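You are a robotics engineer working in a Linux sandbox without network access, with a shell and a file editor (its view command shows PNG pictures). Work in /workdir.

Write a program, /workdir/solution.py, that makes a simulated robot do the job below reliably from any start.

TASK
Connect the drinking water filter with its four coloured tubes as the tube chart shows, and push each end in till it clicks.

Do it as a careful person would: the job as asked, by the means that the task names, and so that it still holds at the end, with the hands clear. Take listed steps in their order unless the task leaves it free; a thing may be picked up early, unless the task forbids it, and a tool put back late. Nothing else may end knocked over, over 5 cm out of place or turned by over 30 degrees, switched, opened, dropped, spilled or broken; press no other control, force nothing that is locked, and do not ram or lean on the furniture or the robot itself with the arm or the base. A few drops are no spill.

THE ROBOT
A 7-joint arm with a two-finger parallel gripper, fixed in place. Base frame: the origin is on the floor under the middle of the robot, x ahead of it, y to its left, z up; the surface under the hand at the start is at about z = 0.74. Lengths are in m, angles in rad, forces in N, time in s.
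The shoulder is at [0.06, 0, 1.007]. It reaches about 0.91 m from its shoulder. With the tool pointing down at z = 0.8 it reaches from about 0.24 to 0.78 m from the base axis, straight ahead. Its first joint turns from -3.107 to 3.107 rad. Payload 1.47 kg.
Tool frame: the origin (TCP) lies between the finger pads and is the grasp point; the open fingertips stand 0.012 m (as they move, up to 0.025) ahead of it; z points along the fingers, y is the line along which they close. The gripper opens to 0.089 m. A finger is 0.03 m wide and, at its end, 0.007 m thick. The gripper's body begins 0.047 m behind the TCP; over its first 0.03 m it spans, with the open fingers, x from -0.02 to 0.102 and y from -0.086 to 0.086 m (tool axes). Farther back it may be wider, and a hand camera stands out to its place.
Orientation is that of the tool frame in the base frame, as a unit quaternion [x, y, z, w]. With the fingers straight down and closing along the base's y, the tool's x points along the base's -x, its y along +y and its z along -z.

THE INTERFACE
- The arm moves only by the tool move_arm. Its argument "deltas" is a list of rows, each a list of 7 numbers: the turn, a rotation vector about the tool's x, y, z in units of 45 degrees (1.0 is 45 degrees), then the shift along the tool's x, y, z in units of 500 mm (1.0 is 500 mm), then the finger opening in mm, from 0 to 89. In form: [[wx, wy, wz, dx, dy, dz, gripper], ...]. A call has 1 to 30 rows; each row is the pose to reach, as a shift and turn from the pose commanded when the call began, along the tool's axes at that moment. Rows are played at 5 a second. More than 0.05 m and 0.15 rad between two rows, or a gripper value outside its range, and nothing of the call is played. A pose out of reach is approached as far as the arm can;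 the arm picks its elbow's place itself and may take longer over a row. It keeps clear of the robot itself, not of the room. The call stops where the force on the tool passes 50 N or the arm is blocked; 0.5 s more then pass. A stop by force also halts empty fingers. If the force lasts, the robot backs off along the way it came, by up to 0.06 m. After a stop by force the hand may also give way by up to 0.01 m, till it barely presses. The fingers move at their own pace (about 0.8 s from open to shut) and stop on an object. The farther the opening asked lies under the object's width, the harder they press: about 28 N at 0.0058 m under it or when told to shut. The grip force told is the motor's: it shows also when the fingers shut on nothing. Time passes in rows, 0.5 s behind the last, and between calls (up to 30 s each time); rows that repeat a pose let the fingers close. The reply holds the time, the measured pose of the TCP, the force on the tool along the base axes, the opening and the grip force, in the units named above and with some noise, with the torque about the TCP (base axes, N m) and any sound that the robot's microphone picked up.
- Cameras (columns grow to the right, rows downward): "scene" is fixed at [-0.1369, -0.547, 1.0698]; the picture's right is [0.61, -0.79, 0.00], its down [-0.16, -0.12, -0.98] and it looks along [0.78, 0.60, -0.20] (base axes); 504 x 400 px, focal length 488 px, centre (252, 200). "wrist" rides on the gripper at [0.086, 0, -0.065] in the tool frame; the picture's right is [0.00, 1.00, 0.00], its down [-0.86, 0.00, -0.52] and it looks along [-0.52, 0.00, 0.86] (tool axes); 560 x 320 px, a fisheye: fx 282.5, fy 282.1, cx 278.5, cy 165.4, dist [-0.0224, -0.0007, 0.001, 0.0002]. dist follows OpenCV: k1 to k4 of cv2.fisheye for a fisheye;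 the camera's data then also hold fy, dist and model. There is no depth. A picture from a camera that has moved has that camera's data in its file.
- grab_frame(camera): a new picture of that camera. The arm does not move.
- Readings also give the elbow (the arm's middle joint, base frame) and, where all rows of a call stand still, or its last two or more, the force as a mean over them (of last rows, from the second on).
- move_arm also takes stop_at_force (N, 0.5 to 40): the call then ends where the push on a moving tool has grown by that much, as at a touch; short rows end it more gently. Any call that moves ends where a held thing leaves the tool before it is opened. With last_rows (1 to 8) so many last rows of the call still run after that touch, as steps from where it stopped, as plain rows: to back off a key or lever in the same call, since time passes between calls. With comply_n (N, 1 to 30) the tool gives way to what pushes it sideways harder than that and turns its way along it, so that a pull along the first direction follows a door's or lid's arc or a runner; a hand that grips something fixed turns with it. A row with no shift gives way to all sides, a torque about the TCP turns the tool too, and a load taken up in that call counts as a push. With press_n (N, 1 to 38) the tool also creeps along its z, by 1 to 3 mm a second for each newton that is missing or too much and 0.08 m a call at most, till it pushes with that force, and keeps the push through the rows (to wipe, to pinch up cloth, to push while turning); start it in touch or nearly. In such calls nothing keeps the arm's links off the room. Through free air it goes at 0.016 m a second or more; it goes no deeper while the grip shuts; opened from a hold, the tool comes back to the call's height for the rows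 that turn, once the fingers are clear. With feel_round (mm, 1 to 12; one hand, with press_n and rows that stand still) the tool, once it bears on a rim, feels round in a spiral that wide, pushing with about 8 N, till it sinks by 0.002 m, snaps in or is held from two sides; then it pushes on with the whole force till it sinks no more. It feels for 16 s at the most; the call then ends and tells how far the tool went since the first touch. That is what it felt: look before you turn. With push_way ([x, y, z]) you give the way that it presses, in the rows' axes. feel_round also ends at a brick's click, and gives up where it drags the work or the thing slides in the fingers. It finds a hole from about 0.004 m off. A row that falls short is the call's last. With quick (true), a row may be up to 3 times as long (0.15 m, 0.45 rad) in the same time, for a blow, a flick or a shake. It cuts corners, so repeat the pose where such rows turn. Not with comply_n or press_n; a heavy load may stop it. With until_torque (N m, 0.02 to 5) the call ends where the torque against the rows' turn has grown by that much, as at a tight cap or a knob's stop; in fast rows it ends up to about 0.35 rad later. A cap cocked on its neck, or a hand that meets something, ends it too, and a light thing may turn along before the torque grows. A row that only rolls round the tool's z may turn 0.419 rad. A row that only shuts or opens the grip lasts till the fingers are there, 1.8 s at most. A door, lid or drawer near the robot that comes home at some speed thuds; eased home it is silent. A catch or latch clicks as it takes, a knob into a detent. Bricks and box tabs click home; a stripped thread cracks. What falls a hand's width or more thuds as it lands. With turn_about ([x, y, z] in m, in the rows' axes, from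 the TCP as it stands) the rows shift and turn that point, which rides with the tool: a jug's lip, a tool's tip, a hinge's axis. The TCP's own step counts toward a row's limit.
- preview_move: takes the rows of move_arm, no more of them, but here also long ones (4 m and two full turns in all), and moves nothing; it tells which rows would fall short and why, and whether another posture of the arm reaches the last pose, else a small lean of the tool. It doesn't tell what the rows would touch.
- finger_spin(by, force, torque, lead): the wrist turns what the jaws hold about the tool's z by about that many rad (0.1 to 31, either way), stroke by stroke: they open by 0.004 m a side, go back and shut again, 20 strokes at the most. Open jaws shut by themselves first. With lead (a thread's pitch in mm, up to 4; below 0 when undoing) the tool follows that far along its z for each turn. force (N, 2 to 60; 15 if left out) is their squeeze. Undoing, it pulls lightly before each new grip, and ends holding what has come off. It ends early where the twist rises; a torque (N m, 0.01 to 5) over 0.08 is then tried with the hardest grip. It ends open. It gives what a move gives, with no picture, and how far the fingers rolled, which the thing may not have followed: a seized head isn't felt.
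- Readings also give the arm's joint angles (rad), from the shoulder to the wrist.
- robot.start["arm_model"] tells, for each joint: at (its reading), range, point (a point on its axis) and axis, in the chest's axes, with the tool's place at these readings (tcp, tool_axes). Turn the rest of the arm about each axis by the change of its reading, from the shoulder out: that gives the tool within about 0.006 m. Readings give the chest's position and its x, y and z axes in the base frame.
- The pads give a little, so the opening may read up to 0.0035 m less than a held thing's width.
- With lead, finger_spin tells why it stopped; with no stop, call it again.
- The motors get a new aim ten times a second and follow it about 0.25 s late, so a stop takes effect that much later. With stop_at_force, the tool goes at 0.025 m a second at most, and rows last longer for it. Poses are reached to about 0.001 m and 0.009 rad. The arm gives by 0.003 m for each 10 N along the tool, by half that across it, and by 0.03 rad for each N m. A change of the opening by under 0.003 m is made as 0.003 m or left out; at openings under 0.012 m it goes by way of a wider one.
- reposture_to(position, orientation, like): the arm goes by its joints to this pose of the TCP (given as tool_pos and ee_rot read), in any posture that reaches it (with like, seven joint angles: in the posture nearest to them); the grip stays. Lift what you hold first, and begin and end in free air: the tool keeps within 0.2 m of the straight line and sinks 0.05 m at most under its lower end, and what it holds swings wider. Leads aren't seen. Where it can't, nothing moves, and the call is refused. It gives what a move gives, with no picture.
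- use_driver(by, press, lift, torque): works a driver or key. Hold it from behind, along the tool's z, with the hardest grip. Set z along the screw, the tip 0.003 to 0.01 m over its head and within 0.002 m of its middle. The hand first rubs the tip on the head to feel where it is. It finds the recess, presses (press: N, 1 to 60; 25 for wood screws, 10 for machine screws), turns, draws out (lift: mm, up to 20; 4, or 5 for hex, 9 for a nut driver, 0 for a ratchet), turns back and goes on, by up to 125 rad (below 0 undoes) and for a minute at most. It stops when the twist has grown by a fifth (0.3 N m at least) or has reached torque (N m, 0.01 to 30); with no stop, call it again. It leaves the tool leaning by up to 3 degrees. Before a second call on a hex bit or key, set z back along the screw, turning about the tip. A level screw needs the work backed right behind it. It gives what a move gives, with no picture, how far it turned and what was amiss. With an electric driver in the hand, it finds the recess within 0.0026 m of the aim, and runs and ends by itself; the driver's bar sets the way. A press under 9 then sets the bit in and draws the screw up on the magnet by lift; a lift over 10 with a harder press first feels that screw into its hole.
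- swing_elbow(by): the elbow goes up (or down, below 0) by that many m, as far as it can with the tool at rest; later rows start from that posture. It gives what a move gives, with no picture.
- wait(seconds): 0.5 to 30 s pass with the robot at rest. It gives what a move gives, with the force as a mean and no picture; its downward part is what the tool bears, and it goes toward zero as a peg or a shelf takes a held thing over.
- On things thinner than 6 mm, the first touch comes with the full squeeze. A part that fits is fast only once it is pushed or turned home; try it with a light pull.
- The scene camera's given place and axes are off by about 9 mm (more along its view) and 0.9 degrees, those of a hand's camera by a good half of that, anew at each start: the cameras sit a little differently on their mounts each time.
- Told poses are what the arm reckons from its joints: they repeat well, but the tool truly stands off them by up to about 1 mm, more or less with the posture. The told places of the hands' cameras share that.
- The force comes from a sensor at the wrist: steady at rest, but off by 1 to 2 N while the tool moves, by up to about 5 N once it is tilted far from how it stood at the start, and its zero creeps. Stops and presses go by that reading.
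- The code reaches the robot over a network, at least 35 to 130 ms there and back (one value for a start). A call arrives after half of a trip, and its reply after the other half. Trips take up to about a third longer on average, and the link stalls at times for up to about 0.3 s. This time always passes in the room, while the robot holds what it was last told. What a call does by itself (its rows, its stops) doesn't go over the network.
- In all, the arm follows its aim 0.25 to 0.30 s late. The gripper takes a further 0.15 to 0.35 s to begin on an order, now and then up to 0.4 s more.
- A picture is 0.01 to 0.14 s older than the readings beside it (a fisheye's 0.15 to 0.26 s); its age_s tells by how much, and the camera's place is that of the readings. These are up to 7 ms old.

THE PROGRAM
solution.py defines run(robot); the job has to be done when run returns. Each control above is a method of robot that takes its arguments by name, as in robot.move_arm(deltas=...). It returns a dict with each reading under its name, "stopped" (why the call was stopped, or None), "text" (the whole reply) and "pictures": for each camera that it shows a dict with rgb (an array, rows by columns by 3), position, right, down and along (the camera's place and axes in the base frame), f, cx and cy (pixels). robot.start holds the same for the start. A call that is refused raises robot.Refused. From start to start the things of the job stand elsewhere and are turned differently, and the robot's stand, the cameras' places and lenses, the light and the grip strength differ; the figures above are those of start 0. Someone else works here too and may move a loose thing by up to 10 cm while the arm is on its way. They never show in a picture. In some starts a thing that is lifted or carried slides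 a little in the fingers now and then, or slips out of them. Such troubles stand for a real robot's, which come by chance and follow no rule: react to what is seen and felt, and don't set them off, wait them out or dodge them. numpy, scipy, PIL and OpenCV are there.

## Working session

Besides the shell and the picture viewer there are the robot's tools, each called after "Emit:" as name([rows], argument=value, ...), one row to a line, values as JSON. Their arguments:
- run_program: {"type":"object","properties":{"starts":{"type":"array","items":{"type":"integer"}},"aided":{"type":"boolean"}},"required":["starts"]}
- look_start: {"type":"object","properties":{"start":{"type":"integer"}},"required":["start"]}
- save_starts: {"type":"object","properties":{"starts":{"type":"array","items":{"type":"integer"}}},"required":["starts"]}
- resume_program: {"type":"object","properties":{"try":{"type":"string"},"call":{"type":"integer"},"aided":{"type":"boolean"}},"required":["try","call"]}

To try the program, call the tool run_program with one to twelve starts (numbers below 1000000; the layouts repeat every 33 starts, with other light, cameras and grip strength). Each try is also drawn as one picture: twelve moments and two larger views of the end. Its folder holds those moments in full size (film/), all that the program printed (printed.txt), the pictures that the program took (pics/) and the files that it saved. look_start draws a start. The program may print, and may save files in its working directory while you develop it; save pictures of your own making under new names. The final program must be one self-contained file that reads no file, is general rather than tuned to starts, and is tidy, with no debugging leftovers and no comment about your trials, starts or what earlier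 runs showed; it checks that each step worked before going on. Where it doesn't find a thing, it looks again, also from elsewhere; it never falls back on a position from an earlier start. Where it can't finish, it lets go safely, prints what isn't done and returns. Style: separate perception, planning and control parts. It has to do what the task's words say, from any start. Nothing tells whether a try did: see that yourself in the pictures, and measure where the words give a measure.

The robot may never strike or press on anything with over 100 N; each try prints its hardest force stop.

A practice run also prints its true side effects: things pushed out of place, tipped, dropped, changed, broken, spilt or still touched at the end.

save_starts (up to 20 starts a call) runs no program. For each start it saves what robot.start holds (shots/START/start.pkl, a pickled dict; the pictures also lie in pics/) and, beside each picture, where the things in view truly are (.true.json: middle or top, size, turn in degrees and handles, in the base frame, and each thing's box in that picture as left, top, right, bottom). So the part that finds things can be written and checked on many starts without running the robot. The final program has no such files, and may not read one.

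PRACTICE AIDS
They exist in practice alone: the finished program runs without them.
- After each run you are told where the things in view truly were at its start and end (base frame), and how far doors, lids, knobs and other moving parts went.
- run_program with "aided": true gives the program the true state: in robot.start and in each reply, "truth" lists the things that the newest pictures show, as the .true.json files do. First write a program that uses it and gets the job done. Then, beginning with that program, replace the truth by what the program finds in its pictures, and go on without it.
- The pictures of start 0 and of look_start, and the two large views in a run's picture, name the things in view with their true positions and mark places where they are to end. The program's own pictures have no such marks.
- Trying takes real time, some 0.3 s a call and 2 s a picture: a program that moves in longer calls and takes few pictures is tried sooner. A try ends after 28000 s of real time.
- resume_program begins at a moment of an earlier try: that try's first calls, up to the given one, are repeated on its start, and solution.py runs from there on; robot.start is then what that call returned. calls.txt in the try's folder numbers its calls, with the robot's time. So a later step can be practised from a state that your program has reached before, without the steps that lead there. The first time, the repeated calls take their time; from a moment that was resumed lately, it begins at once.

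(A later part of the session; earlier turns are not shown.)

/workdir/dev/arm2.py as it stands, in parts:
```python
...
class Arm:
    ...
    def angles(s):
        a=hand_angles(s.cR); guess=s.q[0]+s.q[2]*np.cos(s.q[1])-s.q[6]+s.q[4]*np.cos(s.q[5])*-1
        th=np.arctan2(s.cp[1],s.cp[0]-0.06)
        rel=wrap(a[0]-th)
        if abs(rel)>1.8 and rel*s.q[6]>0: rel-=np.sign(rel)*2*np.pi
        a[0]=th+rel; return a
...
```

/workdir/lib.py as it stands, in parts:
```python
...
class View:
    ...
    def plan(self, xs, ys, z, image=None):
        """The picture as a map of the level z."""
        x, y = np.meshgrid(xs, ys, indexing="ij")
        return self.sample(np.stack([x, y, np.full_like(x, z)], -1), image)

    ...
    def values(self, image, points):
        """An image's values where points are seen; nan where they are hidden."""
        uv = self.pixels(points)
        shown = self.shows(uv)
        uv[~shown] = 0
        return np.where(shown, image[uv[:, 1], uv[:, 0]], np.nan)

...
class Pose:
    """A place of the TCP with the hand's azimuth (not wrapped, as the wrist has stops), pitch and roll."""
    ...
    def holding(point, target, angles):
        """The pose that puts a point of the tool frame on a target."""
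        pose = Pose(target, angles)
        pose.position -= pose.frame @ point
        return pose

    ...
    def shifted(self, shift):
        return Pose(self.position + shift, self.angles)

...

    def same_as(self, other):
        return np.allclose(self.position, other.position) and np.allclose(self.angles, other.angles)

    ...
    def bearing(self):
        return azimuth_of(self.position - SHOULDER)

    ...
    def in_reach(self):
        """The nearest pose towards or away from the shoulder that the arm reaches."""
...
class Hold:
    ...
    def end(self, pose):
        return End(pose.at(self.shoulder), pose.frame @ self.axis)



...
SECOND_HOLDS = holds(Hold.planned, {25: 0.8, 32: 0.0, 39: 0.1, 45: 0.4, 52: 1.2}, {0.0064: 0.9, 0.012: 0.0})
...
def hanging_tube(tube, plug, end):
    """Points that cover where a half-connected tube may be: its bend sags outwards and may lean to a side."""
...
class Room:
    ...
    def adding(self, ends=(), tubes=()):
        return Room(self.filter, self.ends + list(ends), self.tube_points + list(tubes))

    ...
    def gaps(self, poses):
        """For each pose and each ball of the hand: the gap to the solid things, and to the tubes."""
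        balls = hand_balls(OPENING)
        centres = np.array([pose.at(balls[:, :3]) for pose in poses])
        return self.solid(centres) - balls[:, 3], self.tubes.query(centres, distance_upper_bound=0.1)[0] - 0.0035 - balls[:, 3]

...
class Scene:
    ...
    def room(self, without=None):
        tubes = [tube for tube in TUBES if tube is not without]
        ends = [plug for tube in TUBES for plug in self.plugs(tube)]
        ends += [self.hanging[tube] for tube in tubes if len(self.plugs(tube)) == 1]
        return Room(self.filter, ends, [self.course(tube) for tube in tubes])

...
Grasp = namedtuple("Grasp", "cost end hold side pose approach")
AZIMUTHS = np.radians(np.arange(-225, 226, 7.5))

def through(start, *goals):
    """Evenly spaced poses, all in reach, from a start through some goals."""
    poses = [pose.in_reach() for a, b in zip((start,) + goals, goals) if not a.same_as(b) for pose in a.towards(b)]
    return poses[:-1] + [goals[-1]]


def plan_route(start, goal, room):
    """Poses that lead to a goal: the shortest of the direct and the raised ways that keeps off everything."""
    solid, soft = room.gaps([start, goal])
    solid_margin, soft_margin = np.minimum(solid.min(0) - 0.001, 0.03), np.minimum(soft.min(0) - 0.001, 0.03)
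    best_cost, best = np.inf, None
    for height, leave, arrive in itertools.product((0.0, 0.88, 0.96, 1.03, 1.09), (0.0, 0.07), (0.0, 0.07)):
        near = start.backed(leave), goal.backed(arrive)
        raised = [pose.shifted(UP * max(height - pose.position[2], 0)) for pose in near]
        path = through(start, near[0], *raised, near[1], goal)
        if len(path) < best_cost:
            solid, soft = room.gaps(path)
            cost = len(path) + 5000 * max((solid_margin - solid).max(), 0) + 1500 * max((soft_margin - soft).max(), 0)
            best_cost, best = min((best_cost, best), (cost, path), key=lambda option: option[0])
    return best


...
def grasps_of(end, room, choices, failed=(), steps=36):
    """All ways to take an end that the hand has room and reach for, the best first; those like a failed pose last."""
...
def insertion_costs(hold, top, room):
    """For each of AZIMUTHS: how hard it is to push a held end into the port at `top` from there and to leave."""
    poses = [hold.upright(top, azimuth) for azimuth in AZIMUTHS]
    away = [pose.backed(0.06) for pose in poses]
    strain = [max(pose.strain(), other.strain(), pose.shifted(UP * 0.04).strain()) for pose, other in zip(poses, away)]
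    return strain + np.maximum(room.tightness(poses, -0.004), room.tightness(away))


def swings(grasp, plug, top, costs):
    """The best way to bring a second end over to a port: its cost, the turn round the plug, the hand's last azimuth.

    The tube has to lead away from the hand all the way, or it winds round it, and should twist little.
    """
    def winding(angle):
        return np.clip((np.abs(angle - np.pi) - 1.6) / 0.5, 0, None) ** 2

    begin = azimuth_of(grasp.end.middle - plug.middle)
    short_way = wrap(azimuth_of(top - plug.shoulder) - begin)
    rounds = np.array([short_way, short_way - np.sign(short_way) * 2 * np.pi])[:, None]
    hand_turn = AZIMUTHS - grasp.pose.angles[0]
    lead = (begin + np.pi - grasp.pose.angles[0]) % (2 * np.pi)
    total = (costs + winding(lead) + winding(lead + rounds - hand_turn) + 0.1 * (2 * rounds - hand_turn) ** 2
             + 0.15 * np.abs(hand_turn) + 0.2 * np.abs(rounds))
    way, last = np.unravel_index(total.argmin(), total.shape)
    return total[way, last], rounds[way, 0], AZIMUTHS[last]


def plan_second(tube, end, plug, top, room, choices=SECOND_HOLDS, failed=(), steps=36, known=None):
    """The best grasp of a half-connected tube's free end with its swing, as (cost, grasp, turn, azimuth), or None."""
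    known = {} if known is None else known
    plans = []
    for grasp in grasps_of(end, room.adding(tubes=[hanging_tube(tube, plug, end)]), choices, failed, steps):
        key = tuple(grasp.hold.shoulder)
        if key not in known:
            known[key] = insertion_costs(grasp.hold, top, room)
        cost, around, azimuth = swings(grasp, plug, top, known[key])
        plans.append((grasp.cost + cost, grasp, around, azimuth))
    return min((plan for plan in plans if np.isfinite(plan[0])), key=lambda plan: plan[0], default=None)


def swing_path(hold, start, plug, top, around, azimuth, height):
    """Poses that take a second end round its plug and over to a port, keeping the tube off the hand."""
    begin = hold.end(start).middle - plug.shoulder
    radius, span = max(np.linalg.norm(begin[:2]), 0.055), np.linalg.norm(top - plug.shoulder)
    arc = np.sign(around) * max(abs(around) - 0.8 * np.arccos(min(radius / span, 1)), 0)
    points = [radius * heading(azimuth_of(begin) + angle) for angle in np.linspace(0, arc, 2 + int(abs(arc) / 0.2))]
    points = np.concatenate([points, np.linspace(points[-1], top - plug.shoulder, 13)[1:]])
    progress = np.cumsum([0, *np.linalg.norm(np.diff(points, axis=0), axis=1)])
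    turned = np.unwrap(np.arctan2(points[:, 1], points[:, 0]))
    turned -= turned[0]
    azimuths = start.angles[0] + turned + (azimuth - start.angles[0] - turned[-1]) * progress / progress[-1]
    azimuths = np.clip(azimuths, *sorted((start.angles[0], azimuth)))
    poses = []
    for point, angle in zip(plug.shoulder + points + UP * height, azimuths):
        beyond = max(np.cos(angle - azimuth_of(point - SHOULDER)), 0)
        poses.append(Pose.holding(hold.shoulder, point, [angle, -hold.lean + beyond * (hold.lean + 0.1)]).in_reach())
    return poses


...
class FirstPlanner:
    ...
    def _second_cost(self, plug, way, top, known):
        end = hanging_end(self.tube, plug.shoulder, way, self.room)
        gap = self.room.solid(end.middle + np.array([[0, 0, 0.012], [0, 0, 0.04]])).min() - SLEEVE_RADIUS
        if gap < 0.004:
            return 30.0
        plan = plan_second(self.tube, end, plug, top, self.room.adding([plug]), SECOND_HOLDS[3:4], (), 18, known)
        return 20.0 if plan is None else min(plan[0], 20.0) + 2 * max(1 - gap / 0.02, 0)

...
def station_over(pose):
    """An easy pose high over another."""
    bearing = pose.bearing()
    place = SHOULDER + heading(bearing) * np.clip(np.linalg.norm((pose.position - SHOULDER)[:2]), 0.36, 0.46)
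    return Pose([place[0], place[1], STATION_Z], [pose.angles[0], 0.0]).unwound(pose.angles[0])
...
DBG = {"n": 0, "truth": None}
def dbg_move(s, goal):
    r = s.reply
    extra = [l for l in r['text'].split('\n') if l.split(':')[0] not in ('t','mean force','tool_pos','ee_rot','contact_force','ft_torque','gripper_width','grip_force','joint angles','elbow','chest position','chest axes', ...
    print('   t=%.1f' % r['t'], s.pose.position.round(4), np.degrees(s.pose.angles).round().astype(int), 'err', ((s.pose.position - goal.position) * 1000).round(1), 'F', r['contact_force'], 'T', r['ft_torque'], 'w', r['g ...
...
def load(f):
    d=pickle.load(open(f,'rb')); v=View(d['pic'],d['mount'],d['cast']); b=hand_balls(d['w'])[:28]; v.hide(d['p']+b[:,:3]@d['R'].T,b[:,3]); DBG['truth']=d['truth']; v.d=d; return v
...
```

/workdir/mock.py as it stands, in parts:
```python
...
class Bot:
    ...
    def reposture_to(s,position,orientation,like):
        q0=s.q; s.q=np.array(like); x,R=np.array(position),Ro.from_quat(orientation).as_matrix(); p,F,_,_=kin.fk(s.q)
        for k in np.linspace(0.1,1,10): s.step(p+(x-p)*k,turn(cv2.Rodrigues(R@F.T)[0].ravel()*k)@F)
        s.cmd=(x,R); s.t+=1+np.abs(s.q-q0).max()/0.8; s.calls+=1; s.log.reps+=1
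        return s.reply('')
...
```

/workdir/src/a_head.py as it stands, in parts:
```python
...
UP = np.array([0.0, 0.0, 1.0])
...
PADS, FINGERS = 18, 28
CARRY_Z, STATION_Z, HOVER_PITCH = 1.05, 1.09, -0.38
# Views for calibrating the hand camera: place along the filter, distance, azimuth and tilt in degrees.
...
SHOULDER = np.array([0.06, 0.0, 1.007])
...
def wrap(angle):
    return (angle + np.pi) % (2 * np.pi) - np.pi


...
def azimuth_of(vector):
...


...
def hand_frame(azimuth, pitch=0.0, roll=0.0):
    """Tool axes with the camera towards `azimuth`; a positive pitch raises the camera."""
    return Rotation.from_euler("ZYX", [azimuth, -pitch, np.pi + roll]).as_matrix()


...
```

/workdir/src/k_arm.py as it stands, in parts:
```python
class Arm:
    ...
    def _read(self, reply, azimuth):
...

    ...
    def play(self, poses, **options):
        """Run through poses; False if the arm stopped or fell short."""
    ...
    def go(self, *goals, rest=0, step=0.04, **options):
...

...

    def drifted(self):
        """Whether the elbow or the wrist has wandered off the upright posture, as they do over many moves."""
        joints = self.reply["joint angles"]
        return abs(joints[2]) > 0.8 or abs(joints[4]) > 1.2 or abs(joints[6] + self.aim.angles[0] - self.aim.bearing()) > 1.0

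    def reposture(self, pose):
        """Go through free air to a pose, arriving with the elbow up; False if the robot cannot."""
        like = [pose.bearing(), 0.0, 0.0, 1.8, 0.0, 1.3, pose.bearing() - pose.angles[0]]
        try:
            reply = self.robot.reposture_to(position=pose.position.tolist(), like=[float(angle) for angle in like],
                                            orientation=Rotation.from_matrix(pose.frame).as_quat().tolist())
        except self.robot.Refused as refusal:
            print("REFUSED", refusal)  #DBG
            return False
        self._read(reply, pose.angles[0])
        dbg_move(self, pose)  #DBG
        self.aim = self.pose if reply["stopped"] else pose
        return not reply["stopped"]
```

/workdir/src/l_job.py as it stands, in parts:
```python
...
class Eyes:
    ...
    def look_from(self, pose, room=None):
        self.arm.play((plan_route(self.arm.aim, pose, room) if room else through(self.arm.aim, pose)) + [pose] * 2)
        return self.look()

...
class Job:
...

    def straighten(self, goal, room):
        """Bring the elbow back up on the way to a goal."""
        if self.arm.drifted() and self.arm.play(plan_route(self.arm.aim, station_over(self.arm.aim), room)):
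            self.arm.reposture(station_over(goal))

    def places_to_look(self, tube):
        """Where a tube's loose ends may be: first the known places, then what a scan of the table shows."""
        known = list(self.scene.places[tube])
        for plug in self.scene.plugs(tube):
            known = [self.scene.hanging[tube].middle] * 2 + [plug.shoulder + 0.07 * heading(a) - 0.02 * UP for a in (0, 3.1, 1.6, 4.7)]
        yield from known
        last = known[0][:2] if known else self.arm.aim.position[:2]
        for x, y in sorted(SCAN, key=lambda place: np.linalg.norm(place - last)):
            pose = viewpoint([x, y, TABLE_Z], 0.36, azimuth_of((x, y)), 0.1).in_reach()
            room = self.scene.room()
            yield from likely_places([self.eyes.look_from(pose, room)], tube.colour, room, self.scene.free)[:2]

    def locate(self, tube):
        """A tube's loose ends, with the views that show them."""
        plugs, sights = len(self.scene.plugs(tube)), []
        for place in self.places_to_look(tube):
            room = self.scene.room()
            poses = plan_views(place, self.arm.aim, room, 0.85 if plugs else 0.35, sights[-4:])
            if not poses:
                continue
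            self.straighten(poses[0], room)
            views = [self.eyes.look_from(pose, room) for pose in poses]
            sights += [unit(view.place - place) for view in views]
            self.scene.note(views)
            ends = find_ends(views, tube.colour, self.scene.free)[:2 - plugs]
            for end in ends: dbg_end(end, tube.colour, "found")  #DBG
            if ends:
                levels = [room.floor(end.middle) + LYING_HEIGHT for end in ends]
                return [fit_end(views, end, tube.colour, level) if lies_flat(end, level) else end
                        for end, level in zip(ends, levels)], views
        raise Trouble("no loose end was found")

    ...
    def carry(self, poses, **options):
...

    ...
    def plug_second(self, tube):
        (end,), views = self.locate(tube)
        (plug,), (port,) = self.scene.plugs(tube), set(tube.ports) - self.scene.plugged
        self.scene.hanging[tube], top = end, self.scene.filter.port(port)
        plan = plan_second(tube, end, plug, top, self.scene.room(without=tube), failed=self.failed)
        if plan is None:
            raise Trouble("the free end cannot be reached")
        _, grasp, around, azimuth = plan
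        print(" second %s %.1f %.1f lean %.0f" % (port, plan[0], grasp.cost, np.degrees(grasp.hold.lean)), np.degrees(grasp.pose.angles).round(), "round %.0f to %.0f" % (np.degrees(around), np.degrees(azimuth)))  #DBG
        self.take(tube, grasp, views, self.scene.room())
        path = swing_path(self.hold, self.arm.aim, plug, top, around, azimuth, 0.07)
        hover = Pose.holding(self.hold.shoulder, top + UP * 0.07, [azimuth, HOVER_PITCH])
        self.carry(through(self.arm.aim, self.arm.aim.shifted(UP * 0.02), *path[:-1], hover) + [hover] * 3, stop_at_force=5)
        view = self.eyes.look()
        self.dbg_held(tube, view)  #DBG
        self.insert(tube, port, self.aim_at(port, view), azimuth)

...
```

View /workdir/start0/pics/000_scene.png

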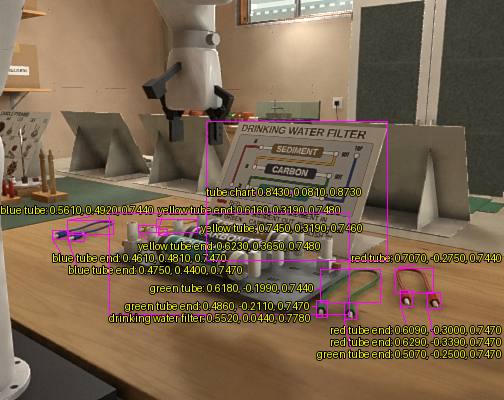

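```bash
cd /workdir && python3 -c "
import pickle,numpy as np
np.set_printoptions(precision=3,suppress=True)
st=pickle.load(open('shots/4/start.pkl','rb')); M=st['arm_model']
for k,v in M.items(): print(k,v)
print(st['text'])
for n in range(0,12): 
    s=pickle.load(open(f'shots/{n}/start.pkl','rb')); print(n,s['joint angles'],s['tool_pos'],s['chest position'])
"; cat lg.py; cat mklib.sh build.sh; ls runs/012_start4 runs/012_start4/film
```

```text
at [-0.74211, -0.20892, 0.36198, 2.04012, 0.07679, 1.29887, 2.73353]
range [[-3.05433, 3.05433], [-2.02458, 2.05949], [-3.05433, 3.05433], [-0.05236, 3.15905], [-3.05433, 3.05433], [-1.65806, 3.10669], [-3.05433, 3.05433]]
point [[0.06, 0.0, 0.0], [0.06, 0.0, 0.0], [0.0152, 0.0411, 0.2866], [0.0632, 0.0223, 0.2968], [0.3874, -0.1114, 0.2789], [0.3874, -0.1114, 0.2789], [0.4571, -0.1415, 0.1818]]
axis [[0.0, 0.0, 1.0], [0.6758, 0.7371, 0.0], [-0.1528, 0.1401, 0.9783], [0.3767, 0.9234, -0.0734], [0.884, -0.382, -0.2696], [0.3968, 0.9179, 0.0005], [-0.0007, 0.0008, -1.0]]
slides [False, False, False, False, False, False, False]
tcp [0.457, -0.1413, 0.032]
tool_axes [[-1.0, 0.0, 0.0007], [0.0, 1.0, 0.0008], [-0.0007, 0.0008, -1.0]]
t: 0.0
tool_pos: [0.4569, -0.1413, 1.0389]
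ee_rot: [0.0, 1.0, 0.0, 0.0]
contact_force: [0.0, 0.0, 0.0]
ft_torque: [0.0, 0.0, 0.0]
gripper_width: 0.0887
grip_force: 0.1
joint angles: [-0.742, -0.209, 0.361, 2.04, 0.077, 1.299, 2.733]
elbow: [0.0631, 0.022, 1.3041]
chest position: [0.0003, 0.0001, 1.0068]
chest axes: [[1.0, -0.0002, 0.0], [0.0002, 1.0, 0.0], [0.0, 0.0, 1.0]]
0 [1.628, -0.545, -1.248, 2.047, -0.534, 1.321, -2.566] [0.4953, 0.0629, 0.9997] [-0.0001, 0.0, 1.0069]
1 [-0.593, -0.278, 0.25, 2.059, 0.07, 1.351, 2.773] [0.4416, -0.1205, 1.0565] [0.0001, 0.0001, 1.0071]
2 [1.215, -0.646, -0.625, 2.068, -0.36, 1.618, -2.468] [0.3804, 0.0933, 1.1086] [0.0001, -0.0001, 1.0069]
3 [-0.607, 0.021, -0.047, 1.82, 0.002, 1.3, 2.487] [0.4453, -0.2951, 1.0356] [0.0, 0.0001, 1.0071]
4 [-0.742, -0.209, 0.361, 2.04, 0.077, 1.299, 2.733] [0.4569, -0.1413, 1.0389] [0.0003, 0.0001, 1.0068]
5 [0.852, 0.061, 0.003, 1.569, 0.0, 1.511, -2.286] [0.3841, 0.3713, 1.107] [0.0001, 0.0, 1.0071]
6 [-0.716, -0.23, 0.136, 1.936, 0.031, 1.435, 2.553] [0.4081, -0.2181, 1.0871] [-0.0001, 0.0, 1.0071]
7 [-1.627, -0.771, 0.902, 1.936, 0.586, 1.719, 2.351] [0.4262, -0.0797, 1.1077] [0.0001, -0.0, 1.0069]
8 [1.213, -0.627, -0.599, 2.133, -0.337, 1.55, -2.426] [0.3733, 0.118, 1.0886] [0.0002, -0.0001, 1.0069]
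9 [1.126, -0.918, -0.819, 2.196, -0.62, 1.656, -2.651] [0.3885, -0.0534, 1.0588] [0.0001, -0.0001, 1.007]
10 [0.572, -0.077, 0.0, 1.747, 0.0, 1.471, -2.569] [0.4419, 0.2461, 1.0997] [0.0001, 0.0001, 1.007]
11 [1.323, -0.414, -0.88, 2.136, -0.328, 1.293, -2.56] [0.4475, 0.118, 1.0187] [0.0, -0.0002, 1.007]
import sys,re
# lg.py run [t0 t1] : without times only the notes; with times everything, compactly
f=sys.argv[1]; import glob; f=glob.glob(f'runs/{f}*/printed.txt')[0]
t0,t1=(float(sys.argv[2]),float(sys.argv[3])) if len(sys.argv)>2 else (None,None)
t=0; n=0
for l in open(f):
    l=re.sub(r' +',' ',l.rstrip()); l=re.sub(r'stops so far: \d+, the hardest at \d+ N','',l).replace('[ ','[').replace(' ]',']')
    l=l.replace('the force on the tool changed by as much as was asked; the commanded pose now lies on the row\'s line, as far along as the tool got','TOUCH').replace('; the commanded pose is now the measured one','').replace('out of reach, approached as far as the arm can: ','OOR ')
    m=re.match(r' t=([\d.]+)',l)
    if m: t=float(m[1])
    if t0 is None:
        if m and not re.search('OOR|limit|block|left|slip|thud|lost',l) or l.startswith(' h '): continue
        if m: l=re.sub(r' err.* q ',' q ',l)
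        print(('' if m else '%4.0f'%t)+l[:210])
    elif t0<=t<=t1: print(re.sub(r' T \[.*?\]','',l)[:300])
cat src/a_head.py src/b_view.py src/c_filter.py src/d_colour.py src/e_ends.py src/g_geom.py src/h_room.py src/i_plan.py dev/dbg.py > lib.py
cat >> lib.py <<'F'
def load(f):
    d=pickle.load(open(f,'rb')); v=View(d['pic'],d['mount'],d['cast']); b=hand_balls(d['w'])[:28]; v.hide(d['p']+b[:,:3]@d['R'].T,b[:,3]); DBG['truth']=d['truth']; v.d=d; return v
def near(p,d): return lambda q:(np.linalg.norm(q-p,axis=1)<d)&(q[:,2]>0.742)
def overlay(views,ends,col,out='viz/a.png',half=40,k=4):
    rows=[]
    for e in ends:
        row=[]
        for v in views:
            c=v.project(e.middle).astype(int); uv=(np.mgrid[0:2*half*k,0:2*half*k].transpose(2,1,0)+0.5)/k-0.5-half+c
            im=cv2.remap(v.rgb[...,::-1].copy(),*uv.astype(np.float32).transpose(2,0,1),cv2.INTER_CUBIC); im=(255*(im/255.)**0.7).astype(np.uint8)
            sh=cv2.remap(v.share(col),*uv.astype(np.float32).transpose(2,0,1),cv2.INTER_LINEAR)
            m=draw_end(e,v.place,v.ray(uv.reshape(-1,2)),1e-5)[0].reshape(uv.shape[:2])
            for mm,cc in((sh,(255,0,255)),(m,(255,255,0))): cv2.drawContours(im,cv2.findContours((mm>0.5).astype(np.uint8),cv2.RETR_LIST,cv2.CHAIN_APPROX_NONE)[0],-1,cc,1)
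            row.append(im)
        rows.append(np.hstack(row))
    cv2.imwrite(out,np.vstack(rows))
F
#!/bin/sh
# build.sh [extra.py] : development build
cat src/[a-k]_*.py dev/dbg.py src/l_job.py $1 > solution.py
runs/012_start4:
001_find_filter_wrist.pkl
002_survey_wrist.pkl
003_survey_wrist.pkl
004_survey_wrist.pkl
005_survey_wrist.pkl
006_survey_wrist.pkl
007_locate_wrist.pkl
008_locate_wrist.pkl
009_take_wrist.pkl
010_plug_first_wrist.pkl
011_insert_wrist.pkl
012_locate_wrist.pkl
013_locate_wrist.pkl
014_take_wrist.pkl
015_plug_second_wrist.pkl
016_insert_wrist.pkl
017_locate_wrist.pkl
018_locate_wrist.pkl
019_take_wrist.pkl
020_locate_wrist.pkl
021_locate_wrist.pkl
022_take_wrist.pkl
023_plug_first_wrist.pkl
024_insert_wrist.pkl
025_locate_wrist.pkl
026_locate_wrist.pkl
027_locate_wrist.pkl
028_locate_wrist.pkl
029_locate_wrist.pkl
030_locate_wrist.pkl
031_locate_wrist.pkl
032_locate_wrist.pkl
033_locate_wrist.pkl
034_locate_wrist.pkl
035_locate_wrist.pkl
036_locate_wrist.pkl
037_locate_wrist.pkl
038_locate_wrist.pkl
039_locate_wrist.pkl
040_locate_wrist.pkl
041_locate_wrist.pkl
042_locate_wrist.pkl
043_locate_wrist.pkl
044_locate_wrist.pkl
045_locate_wrist.pkl
046_locate_wrist.pkl
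047_locate_wrist.pkl
048_locate_wrist.pkl
049_locate_wrist.pkl
050_locate_wrist.pkl
051_locate_wrist.pkl
052_locate_wrist.pkl
053_locate_wrist.pkl
054_locate_wrist.pkl
055_locate_wrist.pkl
056_locate_wrist.pkl
057_take_wrist.pkl
058_locate_wrist.pkl
059_locate_wrist.pkl
060_take_wrist.pkl
061_plug_first_wrist.pkl
062_insert_wrist.pkl
063_locate_wrist.pkl
064_locate_wrist.pkl
065_take_wrist.pkl
066_plug_second_wrist.pkl
067_insert_wrist.pkl
068_locate_wrist.pkl
069_locate_wrist.pkl
070_take_wrist.pkl
071_locate_wrist.pkl
072_locate_wrist.pkl
073_take_wrist.pkl
074_locate_wrist.pkl
075_locate_wrist.pkl
076_locate_wrist.pkl
077_locate_wrist.pkl
078_take_wrist.pkl
079_locate_wrist.pkl
080_locate_wrist.pkl
081_take_wrist.pkl
calls.txt
film
film.png
pics
printed.txt
solution.py

runs/012_start4/film:
00_0s.png
01_26s.png
02_60s.png
03_78s.png
04_111s.png
05_144s.png
06_189s.png
07_235s.png
08_301s.png
09_360s.png
10_454s.png
11_543s.png
```

```bash
cd /workdir && cp -r src src_v2 && python3 - <<'E'
import re
def sub(f,a,b):
    s=open(f).read(); assert s.count(a)==1,(f,a,s.count(a)); open(f,'w').write(s.replace(a,b))
sub('src/a_head.py','''    return Rotation.from_euler("ZYX", [azimuth, -pitch, np.pi + roll]).as_matrix()
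''','''    (ca, cp, cr), (sa, sp, sr) = np.cos([azimuth, pitch, roll]), np.sin([azimuth, pitch, roll])
    return np.array([[ca, -sa, 0], [sa, ca, 0], [0, 0, 1]]) @ [[cp, sp * sr, sp * cr], [0, -cr, sr], [sp, -cp * sr, -cp * cr]]
''')
sub('src/g_geom.py','''    def same_as(self''','''    def levelled(self, most):
        return Pose(self.position, [self.angles[0], *np.clip(self.angles[1:], -most, most)])

    def same_as(self''')
sub('src/g_geom.py','''np.allclose(self.position, other.position) and np.allclose(self.angles, other.angles)''','''np.abs(self.position - other.position).max() + np.abs(self.angles - other.angles).max() < 1e-6''')
sub('src/i_plan.py','''    """Poses that lead to a goal: the shortest of the direct and the raised ways that keeps off everything."""
''','''    """Poses that lead to a goal: the shortest of the direct and the raised ways that keeps off everything.

    The hand stands about upright for wide turns, as the wrist may flip over otherwise.
    """
    most = 0.25 if abs(goal.angles[0] - start.angles[0]) > 0.6 else np.pi
''')
sub('src/i_plan.py','''[pose.shifted(UP * max(height - pose.position[2], 0)) for pose in near]''','''[pose.shifted(UP * max(height - pose.position[2], 0)).levelled(most) for pose in near]''')
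s=open('src/i_plan.py').read()
a=s.index('def swings('); b=s.index('def swing_path(')
s=s[:a]+'''def swings(grasp, plug, top, costs):
    """Ways to bring a second end over to a port, round either side of the plug.

    The tube has to lead away from the hand all the way, or it winds round it, and should twist little.
    """
    def winding(angle):
        return np.clip((np.abs(angle - np.pi) - 1.6) / 0.5, 0, None) ** 2

    begin = azimuth_of(grasp.end.middle - plug.middle)
    short_way = wrap(azimuth_of(top - plug.shoulder) - begin)
    hand_turn = AZIMUTHS - grasp.pose.angles[0]
    lead = (begin + np.pi - grasp.pose.angles[0]) % (2 * np.pi)
    for around in (short_way, short_way - np.sign(short_way) * 2 * np.pi):
        total = (grasp.cost + costs + winding(lead) + winding(lead + around - hand_turn)
                 + 0.1 * (2 * around - hand_turn) ** 2 + 0.15 * np.abs(hand_turn) + 0.2 * abs(around))
        yield Swing(total.min(), grasp, around, AZIMUTHS[total.argmin()])


def plan_second(tube, end, plug, top, room, failed=(), rough=False, known=None):
    """The best grasp of a half-connected tube's free end with its swing over to a port, or None."""
    known = {} if known is None else known
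    choices, steps, tries = (SECOND_HOLDS[3:4], 18, 3) if rough else (SECOND_HOLDS, 36, 40)
    options = []
    for grasp in grasps_of(end, room.adding(tubes=[hanging_tube(tube, plug, end)]), choices, failed, steps):
        key = tuple(grasp.hold.shoulder)
        if key not in known:
            known[key] = insertion_costs(grasp.hold, top, room)
        options += [swing for swing in swings(grasp, plug, top, known[key]) if np.isfinite(swing.cost)]
    best = None
    for swing in sorted(options, key=lambda swing: swing.cost)[:tries]:
        if best and swing.cost >= best.cost:
            break
        hold, start = swing.grasp.hold, swing.grasp.pose
        path = through(start, *swing_path(hold, start, plug, top, swing))[2:]
        brushing = np.clip(1 - room.gaps(path)[1].min(1) / 0.008, 0, 3)
        if not best or swing.cost + brushing.sum() < best.cost:
            best = swing._replace(cost=swing.cost + brushing.sum())
    return best


'''+s[b:]
s=s.replace('''def swing_path(hold, start, plug, top, around, azimuth, height):
    """Poses that take a second end round its plug and over to a port, keeping the tube off the hand."""
''','''def swing_path(hold, start, plug, top, swing):
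    """Poses that take a second end round its plug and over a port, keeping the tube off the hand."""
    around, azimuth = swing.around, swing.azimuth
''').replace('''    poses = []
    for point, angle in zip(plug.shoulder + points + UP * height, azimuths):
        beyond = max(np.cos(angle - azimuth_of(point - SHOULDER)), 0)
        poses.append(Pose.holding(hold.shoulder, point, [angle, -hold.lean + beyond * (hold.lean + 0.1)]).in_reach())
    return poses
''','''    poses = [start.shifted(UP * 0.02)]
    for point, angle in zip(plug.shoulder + points[:-1] + UP * SWING_HEIGHT, azimuths):
        beyond = max(np.cos(angle - azimuth_of(point - SHOULDER)), 0)
        poses.append(Pose.holding(hold.shoulder, point, [angle, -hold.lean + beyond * (hold.lean + 0.1)]).in_reach())
    return poses + [Pose.holding(hold.shoulder, top + UP * SWING_HEIGHT, [azimuth, HOVER_PITCH])]
''').replace('''AZIMUTHS = np''','''Swing = namedtuple("Swing", "cost grasp around azimuth")
AZIMUTHS = np''').replace('''self.room.adding([plug]), SECOND_HOLDS[3:4], (), 18, known)
        return 20.0 if plan is None else min(plan[0], 20.0)''','''self.room.adding([plug]), rough=True, known=known)
        return 20.0 if plan is None else min(plan.cost, 20.0)''')
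open('src/i_plan.py','w').write(s)
sub('src/a_head.py','CARRY_Z, STATION_Z, HOVER_PITCH = 1.05, 1.09, -0.38','CARRY_Z, STATION_Z, SWING_HEIGHT, HOVER_PITCH = 1.05, 1.09, 0.07, -0.38')
s=open('src/k_arm.py').read()
a=s.index('    def drifted(')
s=s[:a]+'''    def drifted(self):
        """Whether the elbow or the wrist has wandered off the upright posture, as they do over many moves."""
        joints = self.reply["joint angles"]
        return abs(joints[2]) > 0.9 or abs(joints[4]) > 1.7 or abs(joints[6] + self.aim.angles[0] - self.aim.bearing()) > 1.7

    def straighten(self, pose, room):
        """Rise into free air and go to a pose there, arriving with the elbow up."""
        self.play(plan_route(self.aim, station_over(self.aim), room))
        if self.pose.position[2] < STATION_Z - 0.06:
            self.go(self.aim.shifted(UP * (STATION_Z - self.aim.position[2])).in_reach())
        like = [pose.bearing(), 0.0, 0.0, 1.8, 0.0, 1.3, pose.bearing() - pose.angles[0]]
        try:
            reply = self.robot.reposture_to(position=pose.position.tolist(), like=[float(angle) for angle in like],
                                            orientation=Rotation.from_matrix(pose.frame).as_quat().tolist())
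        except self.robot.Refused as refusal:
            print("the arm keeps its posture:", refusal)
            return
        self._read(reply, pose.angles[0])
        dbg_move(self, pose)  #DBG
        self.aim = self.pose if reply["stopped"] else pose

    def travel(self, goal, room):
        """Take the empty hand to a goal and let it settle there; False if it did not get there."""
        if not self.drifted() and self.play(plan_route(self.aim, goal, room) + [goal] * 2) and not self.drifted():
            return True
        self.straighten(station_over(goal), room)
        return self.play(plan_route(self.aim, goal, room) + [goal] * 2)

'''
open('src/k_arm.py','w').write(s)
s=open('src/l_job.py').read()
s=s.replace('''        self.arm.play((plan_route(self.arm.aim, pose, room) if room else through(self.arm.aim, pose)) + [pose] * 2)
''','''        if room:
            self.arm.travel(pose, room)
        else:
            self.arm.play(through(self.arm.aim, pose) + [pose] * 2)
''')
a=s.index('    def straighten('); b=s.index('    def places_to_look')
s=s[:a]+s[b:]
s=s.replace("            self.straighten(poses[0], room)\n","")
s=s.replace("self.scene.room(without=tube), failed=self.failed)","self.scene.room(without=tube), self.failed)")
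s=s.replace('''        path = swing_path(self.hold, self.arm.aim, plug, top, around, azimuth, 0.07)
        hover = Pose.holding(self.hold.shoulder, top + UP * 0.07, [azimuth, HOVER_PITCH])
        self.carry(through(self.arm.aim, self.arm.aim.shifted(UP * 0.02), *path[:-1], hover) + [hover] * 3, stop_at_force=5)
''','''        path = through(self.arm.aim, *swing_path(self.hold, self.arm.aim, plug, top, plan))
        self.carry(path + path[-1:] * 3, stop_at_force=5)
''')
open('src/l_job.py','w').write(s)
E
sh build.sh && sh mklib.sh && python3 -c "
from lib import *
a=np.array([.3,-.5,.2]); print(np.abs(hand_frame(*a)-Rotation.from_euler('ZYX',[a[0],-a[1],np.pi+a[2]]).as_matrix()).max())"
(python3 mock.py q 0 1 2 3 4 5 6 7 8 9 10 11 12 13 14 15 16 > /tmp/m1.txt 2>&1 &) ; python3 mock.py q 17 18 19 20 21 22 23 24 25 26 27 28 29 30 31 32 > /tmp/m2.txt 2>&1; sleep 20; cat /tmp/m1.txt /tmp/m2.txt | cut -c1-110
```

```text
5.551115123125783e-16
== 17 F [0.539 0.004] t 615 calls 143 pics 55 reps 6 done 8 cpu 10
    y  move 1.0 85.0 [157.   5.   0.]
    g  move 1.2 65.0 [-188.   25.    0.]
    r  move 1.6 85.0 [-210.    5.    0.]
== 20 F [0.586 0.001] t 381 calls 87 pics 42 reps 3 done 6 cpu 7
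    b blue tube: no end can be reached
    blue tube: no end can be reached
    blue tube: no end can be reached
== 21 F [ 0.567 -0.01 ] t 583 calls 136 pics 52 reps 7 done 8 cpu 9
    r  move 1.0 85.0 [-162.    5.   -0.]
    b  move 1.4 105.00000000000001 [152. -15.   0.]
== 22 F [ 0.61  -0.054] t 552 calls 122 pics 52 reps 3 done 8 cpu 8
    y  move 1.3 105.00000000000001 [144. -15.   0.]
    move 1.1 65.0 [-187.   25.    0.]
    ! red plug_second/insert soft -11 ball 27
== 23 F [ 0.582 -0.051] t 566 calls 126 pics 52 reps 3 done 8 cpu 8
    g  move 1.5 85.0 [-199.    5.    0.]
    b  move 1.2 85.0 [180.   5.   0.]
== 24 F [0.57  0.002] t 592 calls 137 pics 52 reps 7 done 8 cpu 8
    y  move 1.2 85.0 [181.   5.  -0.]
    r  move 1.5 105.00000000000001 [-193.  -15.    0.]
== 26 F [0.657 0.049] t 575 calls 131 pics 52 reps 6 done 8 cpu 8
    y  move 1.2 85.0 [187.   5.  -0.]
    b  move 1.3 105.00000000000001 [167. -15.   0.]
== 29 F [0.637 0.011] t 535 calls 118 pics 52 reps 2 done 8 cpu 7
    y  move 0.9 65.0 [152.  25.   0.]
    g  move 7.3 105.00000000000001 [-193.  -15.    0.]
== 30 F [0.546 0.039] t 516 calls 115 pics 49 reps 4 done 8 cpu 7
    move 1.5 65.0 [-186.   25.    0.]
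    ! green plug_first/move_tube limit q7
== 31 F [ 0.595 -0.012] t 538 calls 125 pics 52 reps 4 done 8 cpu 8
    r  move 1.0 85.0 [-159.    5.   -0.]
    b  move 1.0 85.0 [152.   5.   0.]
== 32 F [ 0.548 -0.004] t 593 calls 137 pics 55 reps 4 done 8 cpu 9
    y  move 1.6 85.0 [195.   5.  -0.]
    g  move 1.4 85.0 [-191.    5.    0.]
    r  move 1.4 85.0 [-207.    5.    0.]
```

```bash
cd /workdir; pgrep -fa mock.py; cat /tmp/m1.txt | cut -c1-110; diff <(cat src_v2/*.py) <(cat src/*.py) | wc -l
```

```text
== 0 F [0.552 0.044] t 630 calls 146 pics 55 reps 6 done 8 cpu 10
    y  move 1.3 85.0 [167.   5.   0.]
    r  move 1.0 85.0 [-153.    5.   -0.]
    b  move 1.1 85.0 [199.   5.  -0.]
== 1 F [ 0.593 -0.001] t 518 calls 118 pics 52 reps 2 done 8 cpu 8
    r  move 1.3 105.00000000000001 [-192.  -15.    0.]
    b  move 1.3 105.00000000000001 [156. -15.   0.]
== 2 F [0.546 0.051] t 541 calls 121 pics 49 reps 5 done 8 cpu 7
    y  move 1.6 85.0 [195.   5.  -0.]
== 3 F [0.552 0.047] t 515 calls 112 pics 49 reps 3 done 8 cpu 8
    b  move 1.5 85.0 [201.   5.  -0.]
== 4 F [0.549 0.005] t 455 calls 96 pics 46 reps 2 done 8 cpu 6
== 7 F [0.618 0.11 ] t 548 calls 124 pics 52 reps 4 done 8 cpu 9
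    move 0.9 65.0 [-142.   25.   -0.]
    b  move 1.8 105.00000000000001 [210. -15.  -0.]
    ! red plug_second/insert soft -3 ball 27
== 8 F [0.611 0.091] t 587 calls 137 pics 55 reps 5 done 8 cpu 9
    g  move 1.6 85.0 [146.   5.   0.]
    move 0.9 65.0 [-173.   25.   -0.]
    b  move 1.6 85.0 [206.   5.  -0.]
== 9 F [ 0.561 -0.002] t 538 calls 121 pics 52 reps 3 done 8 cpu 8
    r  move 1.1 85.0 [-155.    5.   -0.]
    b  move 1.3 105.00000000000001 [173. -15.   0.]
== 10 F [0.629 0.112] t 516 calls 119 pics 48 reps 5 done 6 cpu 9
    y  move 1.2 85.0 [197.   5.  -0.]
    r red tube: no end can be reached
    red tube: no end can be reached
    red tube: no end can be reached
    b  move 1.3 105.00000000000001 [194. -15.  -0.]
== 11 F [0.542 0.008] t 456 calls 105 pics 45 reps 4 done 6 cpu 8
    move 0.9 65.0 [-183.   25.    0.]
    green tube: no end can be reached
    green tube: no end can be reached
    green tube: no end can be reached
== 12 F [ 0.674 -0.049] t 494 calls 106 pics 49 reps 2 done 8 cpu 7
    r  move 1.6 105.00000000000001 [-203.  -15.    0.]
== 14 F [ 0.593 -0.004] t 513 calls 116 pics 49 reps 5 done 8 cpu 7
    g  move 1.6 85.0 [137.   5.   0.]
    ! red plug_second/insert soft -4 ball 27
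== 15 F [0.623 0.046] t 567 calls 127 pics 52 reps 4 done 8 cpu 8
    y  move 1.4 105.00000000000001 [184. -15.  -0.]
    move 6.2 65.0 [-164.   25.   -0.]
    ! red plug_second/insert soft -7 ball 27
== 16 F [ 0.593 -0.052] t 451 calls 96 pics 46 reps 2 done 8 cpu 6
    ! yellow plug_first/take limit q7
    ! yellow plug_first/lift limit q7
    ! green plug_first/insert limit q1
153
```

```bash
cd /workdir && python3 - <<'E'
import json
for n,c in((10,'red'),(11,'green'),(20,'blue'),(29,'green'),(15,'yellow')):
    T={}
    for cam in('scene','wrist'):
        for t in json.load(open(f'shots/{n}/pics/000_{cam}.true.json'))['things']: T[(t['name'],tuple(t['centre']))]=t
    print(n,[(t['name'],t['centre'],t.get('yaw'),t.get('tilt')) for t in T.values() if c in t['name'] or 'filter' in t['name'] or 'chart' in t['name']])
E
cat summ.py; python3 summ.py | cut -c1-250 | head -70
```

```text
10 [('red tube', [0.741, -0.277, 0.747], None, None), ('red tube end', [0.66, -0.331, 0.748], -44.0, 88), ('red tube end', [0.671, -0.347, 0.748], -56.0, 90), ('drinking water filter', [0.629, 0.112, 0.778], -90.0, 0)]
11 [('green tube', [0.607, -0.316, 0.744], None, None), ('green tube end', [0.48, -0.287, 0.747], -93.0, 90), ('green tube end', [0.478, -0.33, 0.747], -93.0, 90), ('drinking water filter', [0.542, 0.008, 0.778], -90.0, 0), ('tube chart', [0.816, -0.007, 0.873], -97.0, 0)]
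20 [('blue tube', [0.659, 0.373, 0.747], None, None), ('blue tube end', [0.564, 0.347, 0.753], -61.0, 93), ('blue tube end', [0.574, 0.32, 0.748], -69.0, 87), ('drinking water filter', [0.586, 0.001, 0.778], -89.0, 0), ('tube chart', [0.84, -0.008, 0.873], -83.0, 0)]
29 [('green tube', [0.757, -0.313, 0.744], None, None), ('green tube end', [0.639, -0.258, 0.747], -105.0, 90), ('green tube end', [0.627, -0.301, 0.747], -105.0, 90), ('drinking water filter', [0.637, 0.011, 0.778], -92.0, 0)]
15 [('yellow tube', [0.632, 0.324, 0.744], None, None), ('yellow tube end', [0.503, 0.337, 0.747], -86.0, 90), ('yellow tube end', [0.506, 0.293, 0.747], -86.0, 90), ('drinking water filter', [0.623, 0.046, 0.778], -88.0, 0)]
import json,pickle,numpy as np
for s in range(36):
    T={}
    for c in('scene','wrist'):
        for t in json.load(open(f'shots/{s}/pics/000_{c}.true.json'))['things']:
            T[(t['name'],tuple(t['centre']))]=t
    st=pickle.load(open(f'shots/{s}/start.pkl','rb'))
    d=[{'centre':0,'yaw':0}]
    f=([t for t in T.values() if 'filter' in t['name']]+d)[0]; ch=([t for t in T.values() if 'chart' in t['name']]+d)[0]
    print(s,'tool',np.round(st['tool_pos'],2),'F',f['centre'],f['yaw'],'C',ch['centre'],ch['yaw'],'|',' '.join(f"{t['name'][0]}({t['centre'][0]:.2f},{t['centre'][1]:.2f},{t.get('yaw',0):.0f})"+('' if t['centre'][2]<0.7495 else f"z{t['centre'][2]}") for t in T.values() if 'end' in t['name']))
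0 tool [0.5  0.06 1.  ] F [0.552, 0.044, 0.778] -89.0 C [0.843, 0.081, 0.873] -91.0 | r(0.61,-0.30,-63) r(0.63,-0.34,-63) y(0.62,0.36,-100) y(0.62,0.32,-103) g(0.49,-0.21,-61) g(0.51,-0.25,-61) b(0.46,0.48,-71) b(0.47,0.44,-71)
1 tool [ 0.44 -0.12  1.06] F [0.593, -0.001, 0.778] -87.0 C 0 0 | r(0.57,-0.41,-102) r(0.56,-0.45,-102) y(0.39,0.25,-113) y(0.37,0.21,-113) g(0.43,-0.25,-90) g(0.43,-0.29,-90) b(0.63,0.40,-114) b(0.61,0.36,-114)
2 tool [0.38 0.09 1.11] F [0.546, 0.051, 0.778] -87.0 C 0 0 | r(0.53,-0.34,-73) r(0.54,-0.38,-73) y(0.58,0.35,-66) y(0.59,0.31,-66) g(0.47,-0.23,-60) g(0.49,-0.27,-60) b(0.57,0.48,-135) b(0.53,0.45,-133)
3 tool [ 0.45 -0.3   1.04] F [0.552, 0.047, 0.778] -87.0 C 0 0 | r(0.40,-0.26,-88) r(0.40,-0.30,-88) y(0.49,0.35,-83) y(0.50,0.31,-83) g(0.53,-0.21,-110) g(0.52,-0.25,-110) b(0.55,0.45,-69) b(0.56,0.41,-69)
4 tool [ 0.46 -0.14  1.04] F [0.549, 0.005, 0.778] -88.0 C 0 0 | r(0.44,-0.37,-76) r(0.46,-0.41,-76) y(0.46,0.30,-72) y(0.47,0.26,-71) g(0.36,-0.23,-89) g(0.36,-0.27,-89) b(0.38,0.37,-90) b(0.38,0.33,-91)
5 tool [0.38 0.37 1.11] F 0 0 C 0 0 | r(0.47,-0.28,-100) r(0.47,-0.32,-100) y(0.48,0.32,-85) y(0.48,0.27,-85) g(0.56,-0.26,-87) g(0.56,-0.30,-88) b(0.59,0.36,-112) b(0.57,0.32,-112)
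6 tool [ 0.41 -0.22  1.09] F 0 0 C 0 0 | r(0.41,-0.19,-121) r(0.38,-0.23,-121) y(0.48,0.39,-114) y(0.46,0.35,-114) g(0.50,-0.19,-103) g(0.49,-0.24,-103) b(0.48,0.52,-82) b(0.48,0.47,-82)
7 tool [ 0.43 -0.08  1.11] F [0.618, 0.11, 0.778] -91.0 C 0 0 | r(0.57,-0.30,-52) r(0.59,-0.34,-52) y(0.40,0.37,-57) y(0.42,0.33,-57) g(0.45,-0.05,-101) g(0.44,-0.10,-101) b(0.52,0.53,-53) b(0.55,0.49,-53)
8 tool [0.37 0.12 1.09] F [0.611, 0.091, 0.778] -92.0 C 0 0 | r(0.52,-0.28,-83) r(0.52,-0.33,-83) y(0.49,0.40,-104) y(0.48,0.36,-104) g(0.64,-0.18,-124) g(0.62,-0.22,-124) b(0.53,0.47,-60) b(0.55,0.43,-61)
9 tool [ 0.39 -0.05  1.06] F [0.561, -0.002, 0.778] -85.0 C 0 0 | r(0.58,-0.37,-65) r(0.60,-0.41,-65) y(0.38,0.17,-111) y(0.36,0.13,-114) g(0.43,-0.27,-99) g(0.42,-0.31,-99) b(0.59,0.44,-97) b(0.58,0.39,-97)
10 tool [0.44 0.25 1.1 ] F [0.629, 0.112, 0.778] -90.0 C 0 0 | r(0.66,-0.33,-44) r(0.67,-0.35,-56) y(0.48,0.41,-73) y(0.50,0.36,-73) g(0.55,-0.17,-111) g(0.54,-0.22,-110) b(0.51,0.53,-76) b(0.52,0.49,-76)
11 tool [0.45 0.12 1.02] F [0.542, 0.008, 0.778] -90.0 C [0.816, -0.007, 0.873] -97.0 | r(0.40,-0.24,-80) r(0.40,-0.29,-80) y(0.36,0.27,-59) y(0.38,0.23,-61) g(0.48,-0.29,-93) g(0.48,-0.33,-93) b(0.46,0.29,-86) b(0.47,0.24,-84)
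12 tool [0.51 0.09 1.03] F [0.674, -0.049, 0.778] -90.0 C 0 0 | r(0.56,-0.42,-113) r(0.54,-0.47,-113) y(0.44,0.13,-96) y(0.44,0.09,-96) g(0.41,-0.21,-85) g(0.42,-0.25,-85) b(0.53,0.24,-67) b(0.54,0.20,-67)
13 tool [ 0.29 -0.29  1.07] F 0 0 C 0 0 | r(0.40,-0.31,-104) r(0.39,-0.35,-104) y(0.38,0.24,-69) y(0.39,0.20,-69) g(0.40,-0.18,-95) g(0.40,-0.22,-95) b(0.49,0.37,-79) b(0.50,0.33,-80)
14 tool [0.38 0.07 1.06] F [0.593, -0.004, 0.778] -90.0 C 0 0 | r(0.38,-0.33,-77) r(0.39,-0.37,-78) y(0.40,0.27,-98) y(0.39,0.22,-100) g(0.56,-0.26,-127) g(0.53,-0.30,-127) b(0.57,0.39,-126) b(0.55,0.35,-126)
15 tool [0.43 0.18 1.04] F [0.623, 0.046, 0.778] -88.0 C 0 0 | r(0.45,-0.30,-66) r(0.46,-0.34,-66) y(0.50,0.34,-86) y(0.51,0.29,-86) g(0.55,-0.23,-74) g(0.56,-0.27,-74) b(0.40,0.33,-57) b(0.43,0.29,-58)
16 tool [0.4  0.03 1.08] F [0.593, -0.052, 0.778] -90.0 C 0 0 | r(0.37,-0.35,-86) r(0.38,-0.39,-86) y(0.37,0.15,-95) y(0.37,0.11,-95) g(0.40,-0.17,-64) g(0.42,-0.21,-63) b(0.42,0.31,-99) b(0.41,0.27,-99)
17 tool [ 0.43 -0.3   1.03] F [0.539, 0.004, 0.778] -93.0 C 0 0 | r(0.49,-0.38,-120) r(0.47,-0.41,-120) y(0.61,0.29,-113) y(0.59,0.26,-113) g(0.53,-0.24,-98) g(0.52,-0.29,-98) b(0.43,0.30,-120) b(0.41,0.26,-120)
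18 tool [ 0.33 -0.3   1.03] F 0 0 C 0 0 | r(0.62,-0.36,-98) r(0.61,-0.40,-99) y(0.36,0.20,-63) y(0.38,0.17,-63) g(0.40,-0.26,-70) g(0.42,-0.30,-70) b(0.52,0.42,-91) b(0.52,0.38,-91)
19 tool [0.37 0.38 1.06] F 0 0 C 0 0 | r(0.63,-0.32,-78) r(0.64,-0.36,-79) y(0.62,0.36,-110) y(0.61,0.32,-110) g(0.46,-0.19,-123) g(0.44,-0.23,-123) b(0.46,0.34,-89) b(0.46,0.29,-89)
20 tool [0.46 0.04 1.05] F [0.586, 0.001, 0.778] -89.0 C [0.84, -0.008, 0.873] -83.0 | r(0.41,-0.27,-88) r(0.41,-0.32,-89) y(0.44,0.32,-80) y(0.44,0.28,-82) g(0.38,-0.15,-61) g(0.40,-0.19,-60) b(0.56,0.35,-61)z0.753 b(0.57,0.32,-69)
21 tool [ 0.39 -0.01  1.05] F [0.567, -0.01, 0.778] -93.0 C 0 0 | r(0.52,-0.38,-72) r(0.53,-0.42,-72) y(0.38,0.25,-93) y(0.38,0.20,-93) g(0.53,-0.28,-78) g(0.54,-0.32,-78) b(0.63,0.44,-118) b(0.61,0.40,-118)
22 tool [0.39 0.06 1.08] F [0.61, -0.054, 0.778] -92.0 C 0 0 | r(0.48,-0.35,-72) r(0.49,-0.40,-72) y(0.70,0.24,-126) y(0.67,0.21,-126) g(0.45,-0.22,-97) g(0.45,-0.26,-97) b(0.44,0.22,-89) b(0.44,0.18,-89)
23 tool [0.37 0.16 1.05] F [0.582, -0.051, 0.778] -82.0 C 0 0 | r(0.47,-0.43,-76) r(0.48,-0.47,-77) y(0.43,0.25,-102) y(0.42,0.21,-102) g(0.52,-0.33,-109) g(0.51,-0.37,-113) b(0.62,0.34,-90) b(0.62,0.30,-90)
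24 tool [0.41 0.14 1.06] F [0.57, 0.002, 0.778] -93.0 C 0 0 | r(0.63,-0.39,-103) r(0.62,-0.43,-103) y(0.61,0.30,-89) y(0.61,0.26,-89) g(0.47,-0.27,-122) g(0.45,-0.30,-122) b(0.48,0.44,-94) b(0.48,0.39,-94)
25 tool [0.41 0.22 1.06] F 0 0 C 0 0 | r(0.40,-0.40,-93) r(0.40,-0.45,-93) y(0.39,0.15,-90) y(0.39,0.11,-90) g(0.49,-0.40,-91) g(0.49,-0.45,-91) b(0.54,0.34,-101) b(0.54,0.30,-101)
26 tool [0.42 0.   1.09] F [0.657, 0.049, 0.778] -88.0 C 0 0 | r(0.52,-0.30,-73) r(0.53,-0.34,-73) y(0.58,0.35,-83) y(0.59,0.30,-83) g(0.44,-0.10,-73) g(0.45,-0.15,-72) b(0.58,0.50,-103) b(0.57,0.45,-103)
27 tool [ 0.36 -0.28  1.1 ] F 0 0 C 0 0 | r(0.47,-0.32,-71) r(0.48,-0.36,-71) y(0.39,0.28,-110) y(0.38,0.23,-110) g(0.41,-0.12,-84) g(0.41,-0.16,-87) b(0.43,0.36,-87) b(0.43,0.32,-87)
28 tool [0.41 0.35 1.06] F 0 0 C 0 0 | r(0.57,-0.27,-106) r(0.56,-0.31,-106) y(0.39,0.24,-129) y(0.37,0.21,-128) g(0.48,-0.22,-95) g(0.48,-0.26,-95) b(0.44,0.41,-99) b(0.43,0.37,-99)
29 tool [ 0.4  -0.22  1.04] F [0.637, 0.011, 0.778] -92.0 C 0 0 | r(0.48,-0.25,-96) r(0.48,-0.29,-96) y(0.49,0.27,-118) y(0.47,0.23,-120) g(0.64,-0.26,-105) g(0.63,-0.30,-105) b(0.51,0.38,-126) b(0.49,0.34,-126)
30 tool [ 0.4  -0.23  1.09] F [0.546, 0.039, 0.778] -91.0 C 0 0 | r(0.45,-0.31,-79) r(0.45,-0.35,-79) y(0.49,0.34,-84) y(0.50,0.30,-84) g(0.37,-0.08,-103) g(0.36,-0.12,-103) b(0.43,0.39,-123) b(0.41,0.36,-122)
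31 tool [0.42 0.07 1.07] F [0.595, -0.012, 0.778] -90.0 C 0 0 | r(0.57,-0.36,-69) r(0.59,-0.41,-69) y(0.38,0.25,-101) y(0.38,0.21,-101) g(0.36,-0.13,-60) g(0.39,-0.17,-59) b(0.59,0.42,-118) b(0.57,0.38,-118)
32 tool [ 0.43 -0.18  1.01] F [0.548, -0.004, 0.778] -87.0 C 0 0 | r(0.47,-0.38,-117) r(0.46,-0.42,-117) y(0.58,0.30,-69) y(0.60,0.26,-69) g(0.55,-0.27,-101) g(0.54,-0.32,-101) b(0.43,0.36,-123) b(0.41,0.32,-123)
33 tool [ 0.39 -0.06  1.1 ] F [0.552, 0.044, 0.778] -89.0 C 0 0 | r(0.61,-0.30,-63) r(0.63,-0.34,-63) y(0.62,0.36,-100) y(0.62,0.32,-103) g(0.49,-0.21,-61) g(0.51,-0.25,-61) b(0.46,0.48,-71) b(0.47,0.44,-71)
34 tool [ 0.45 -0.11  1.03] F [0.593, -0.001, 0.778] -87.0 C 0 0 | r(0.57,-0.41,-102) r(0.56,-0.45,-102) y(0.39,0.25,-113) y(0.37,0.21,-113) g(0.43,-0.25,-90) g(0.43,-0.29,-90) b(0.63,0.40,-114) b(0.61,0.36,-114)
35 tool [0.34 0.33 1.04] F [0.546, 0.051, 0.778] -87.0 C 0 0 | r(0.53,-0.34,-73) r(0.54,-0.38,-73) y(0.58,0.35,-66) y(0.59,0.31,-66) g(0.47,-0.23,-60) g(0.49,-0.27,-60) b(0.57,0.48,-135) b(0.53,0.45,-133)
```

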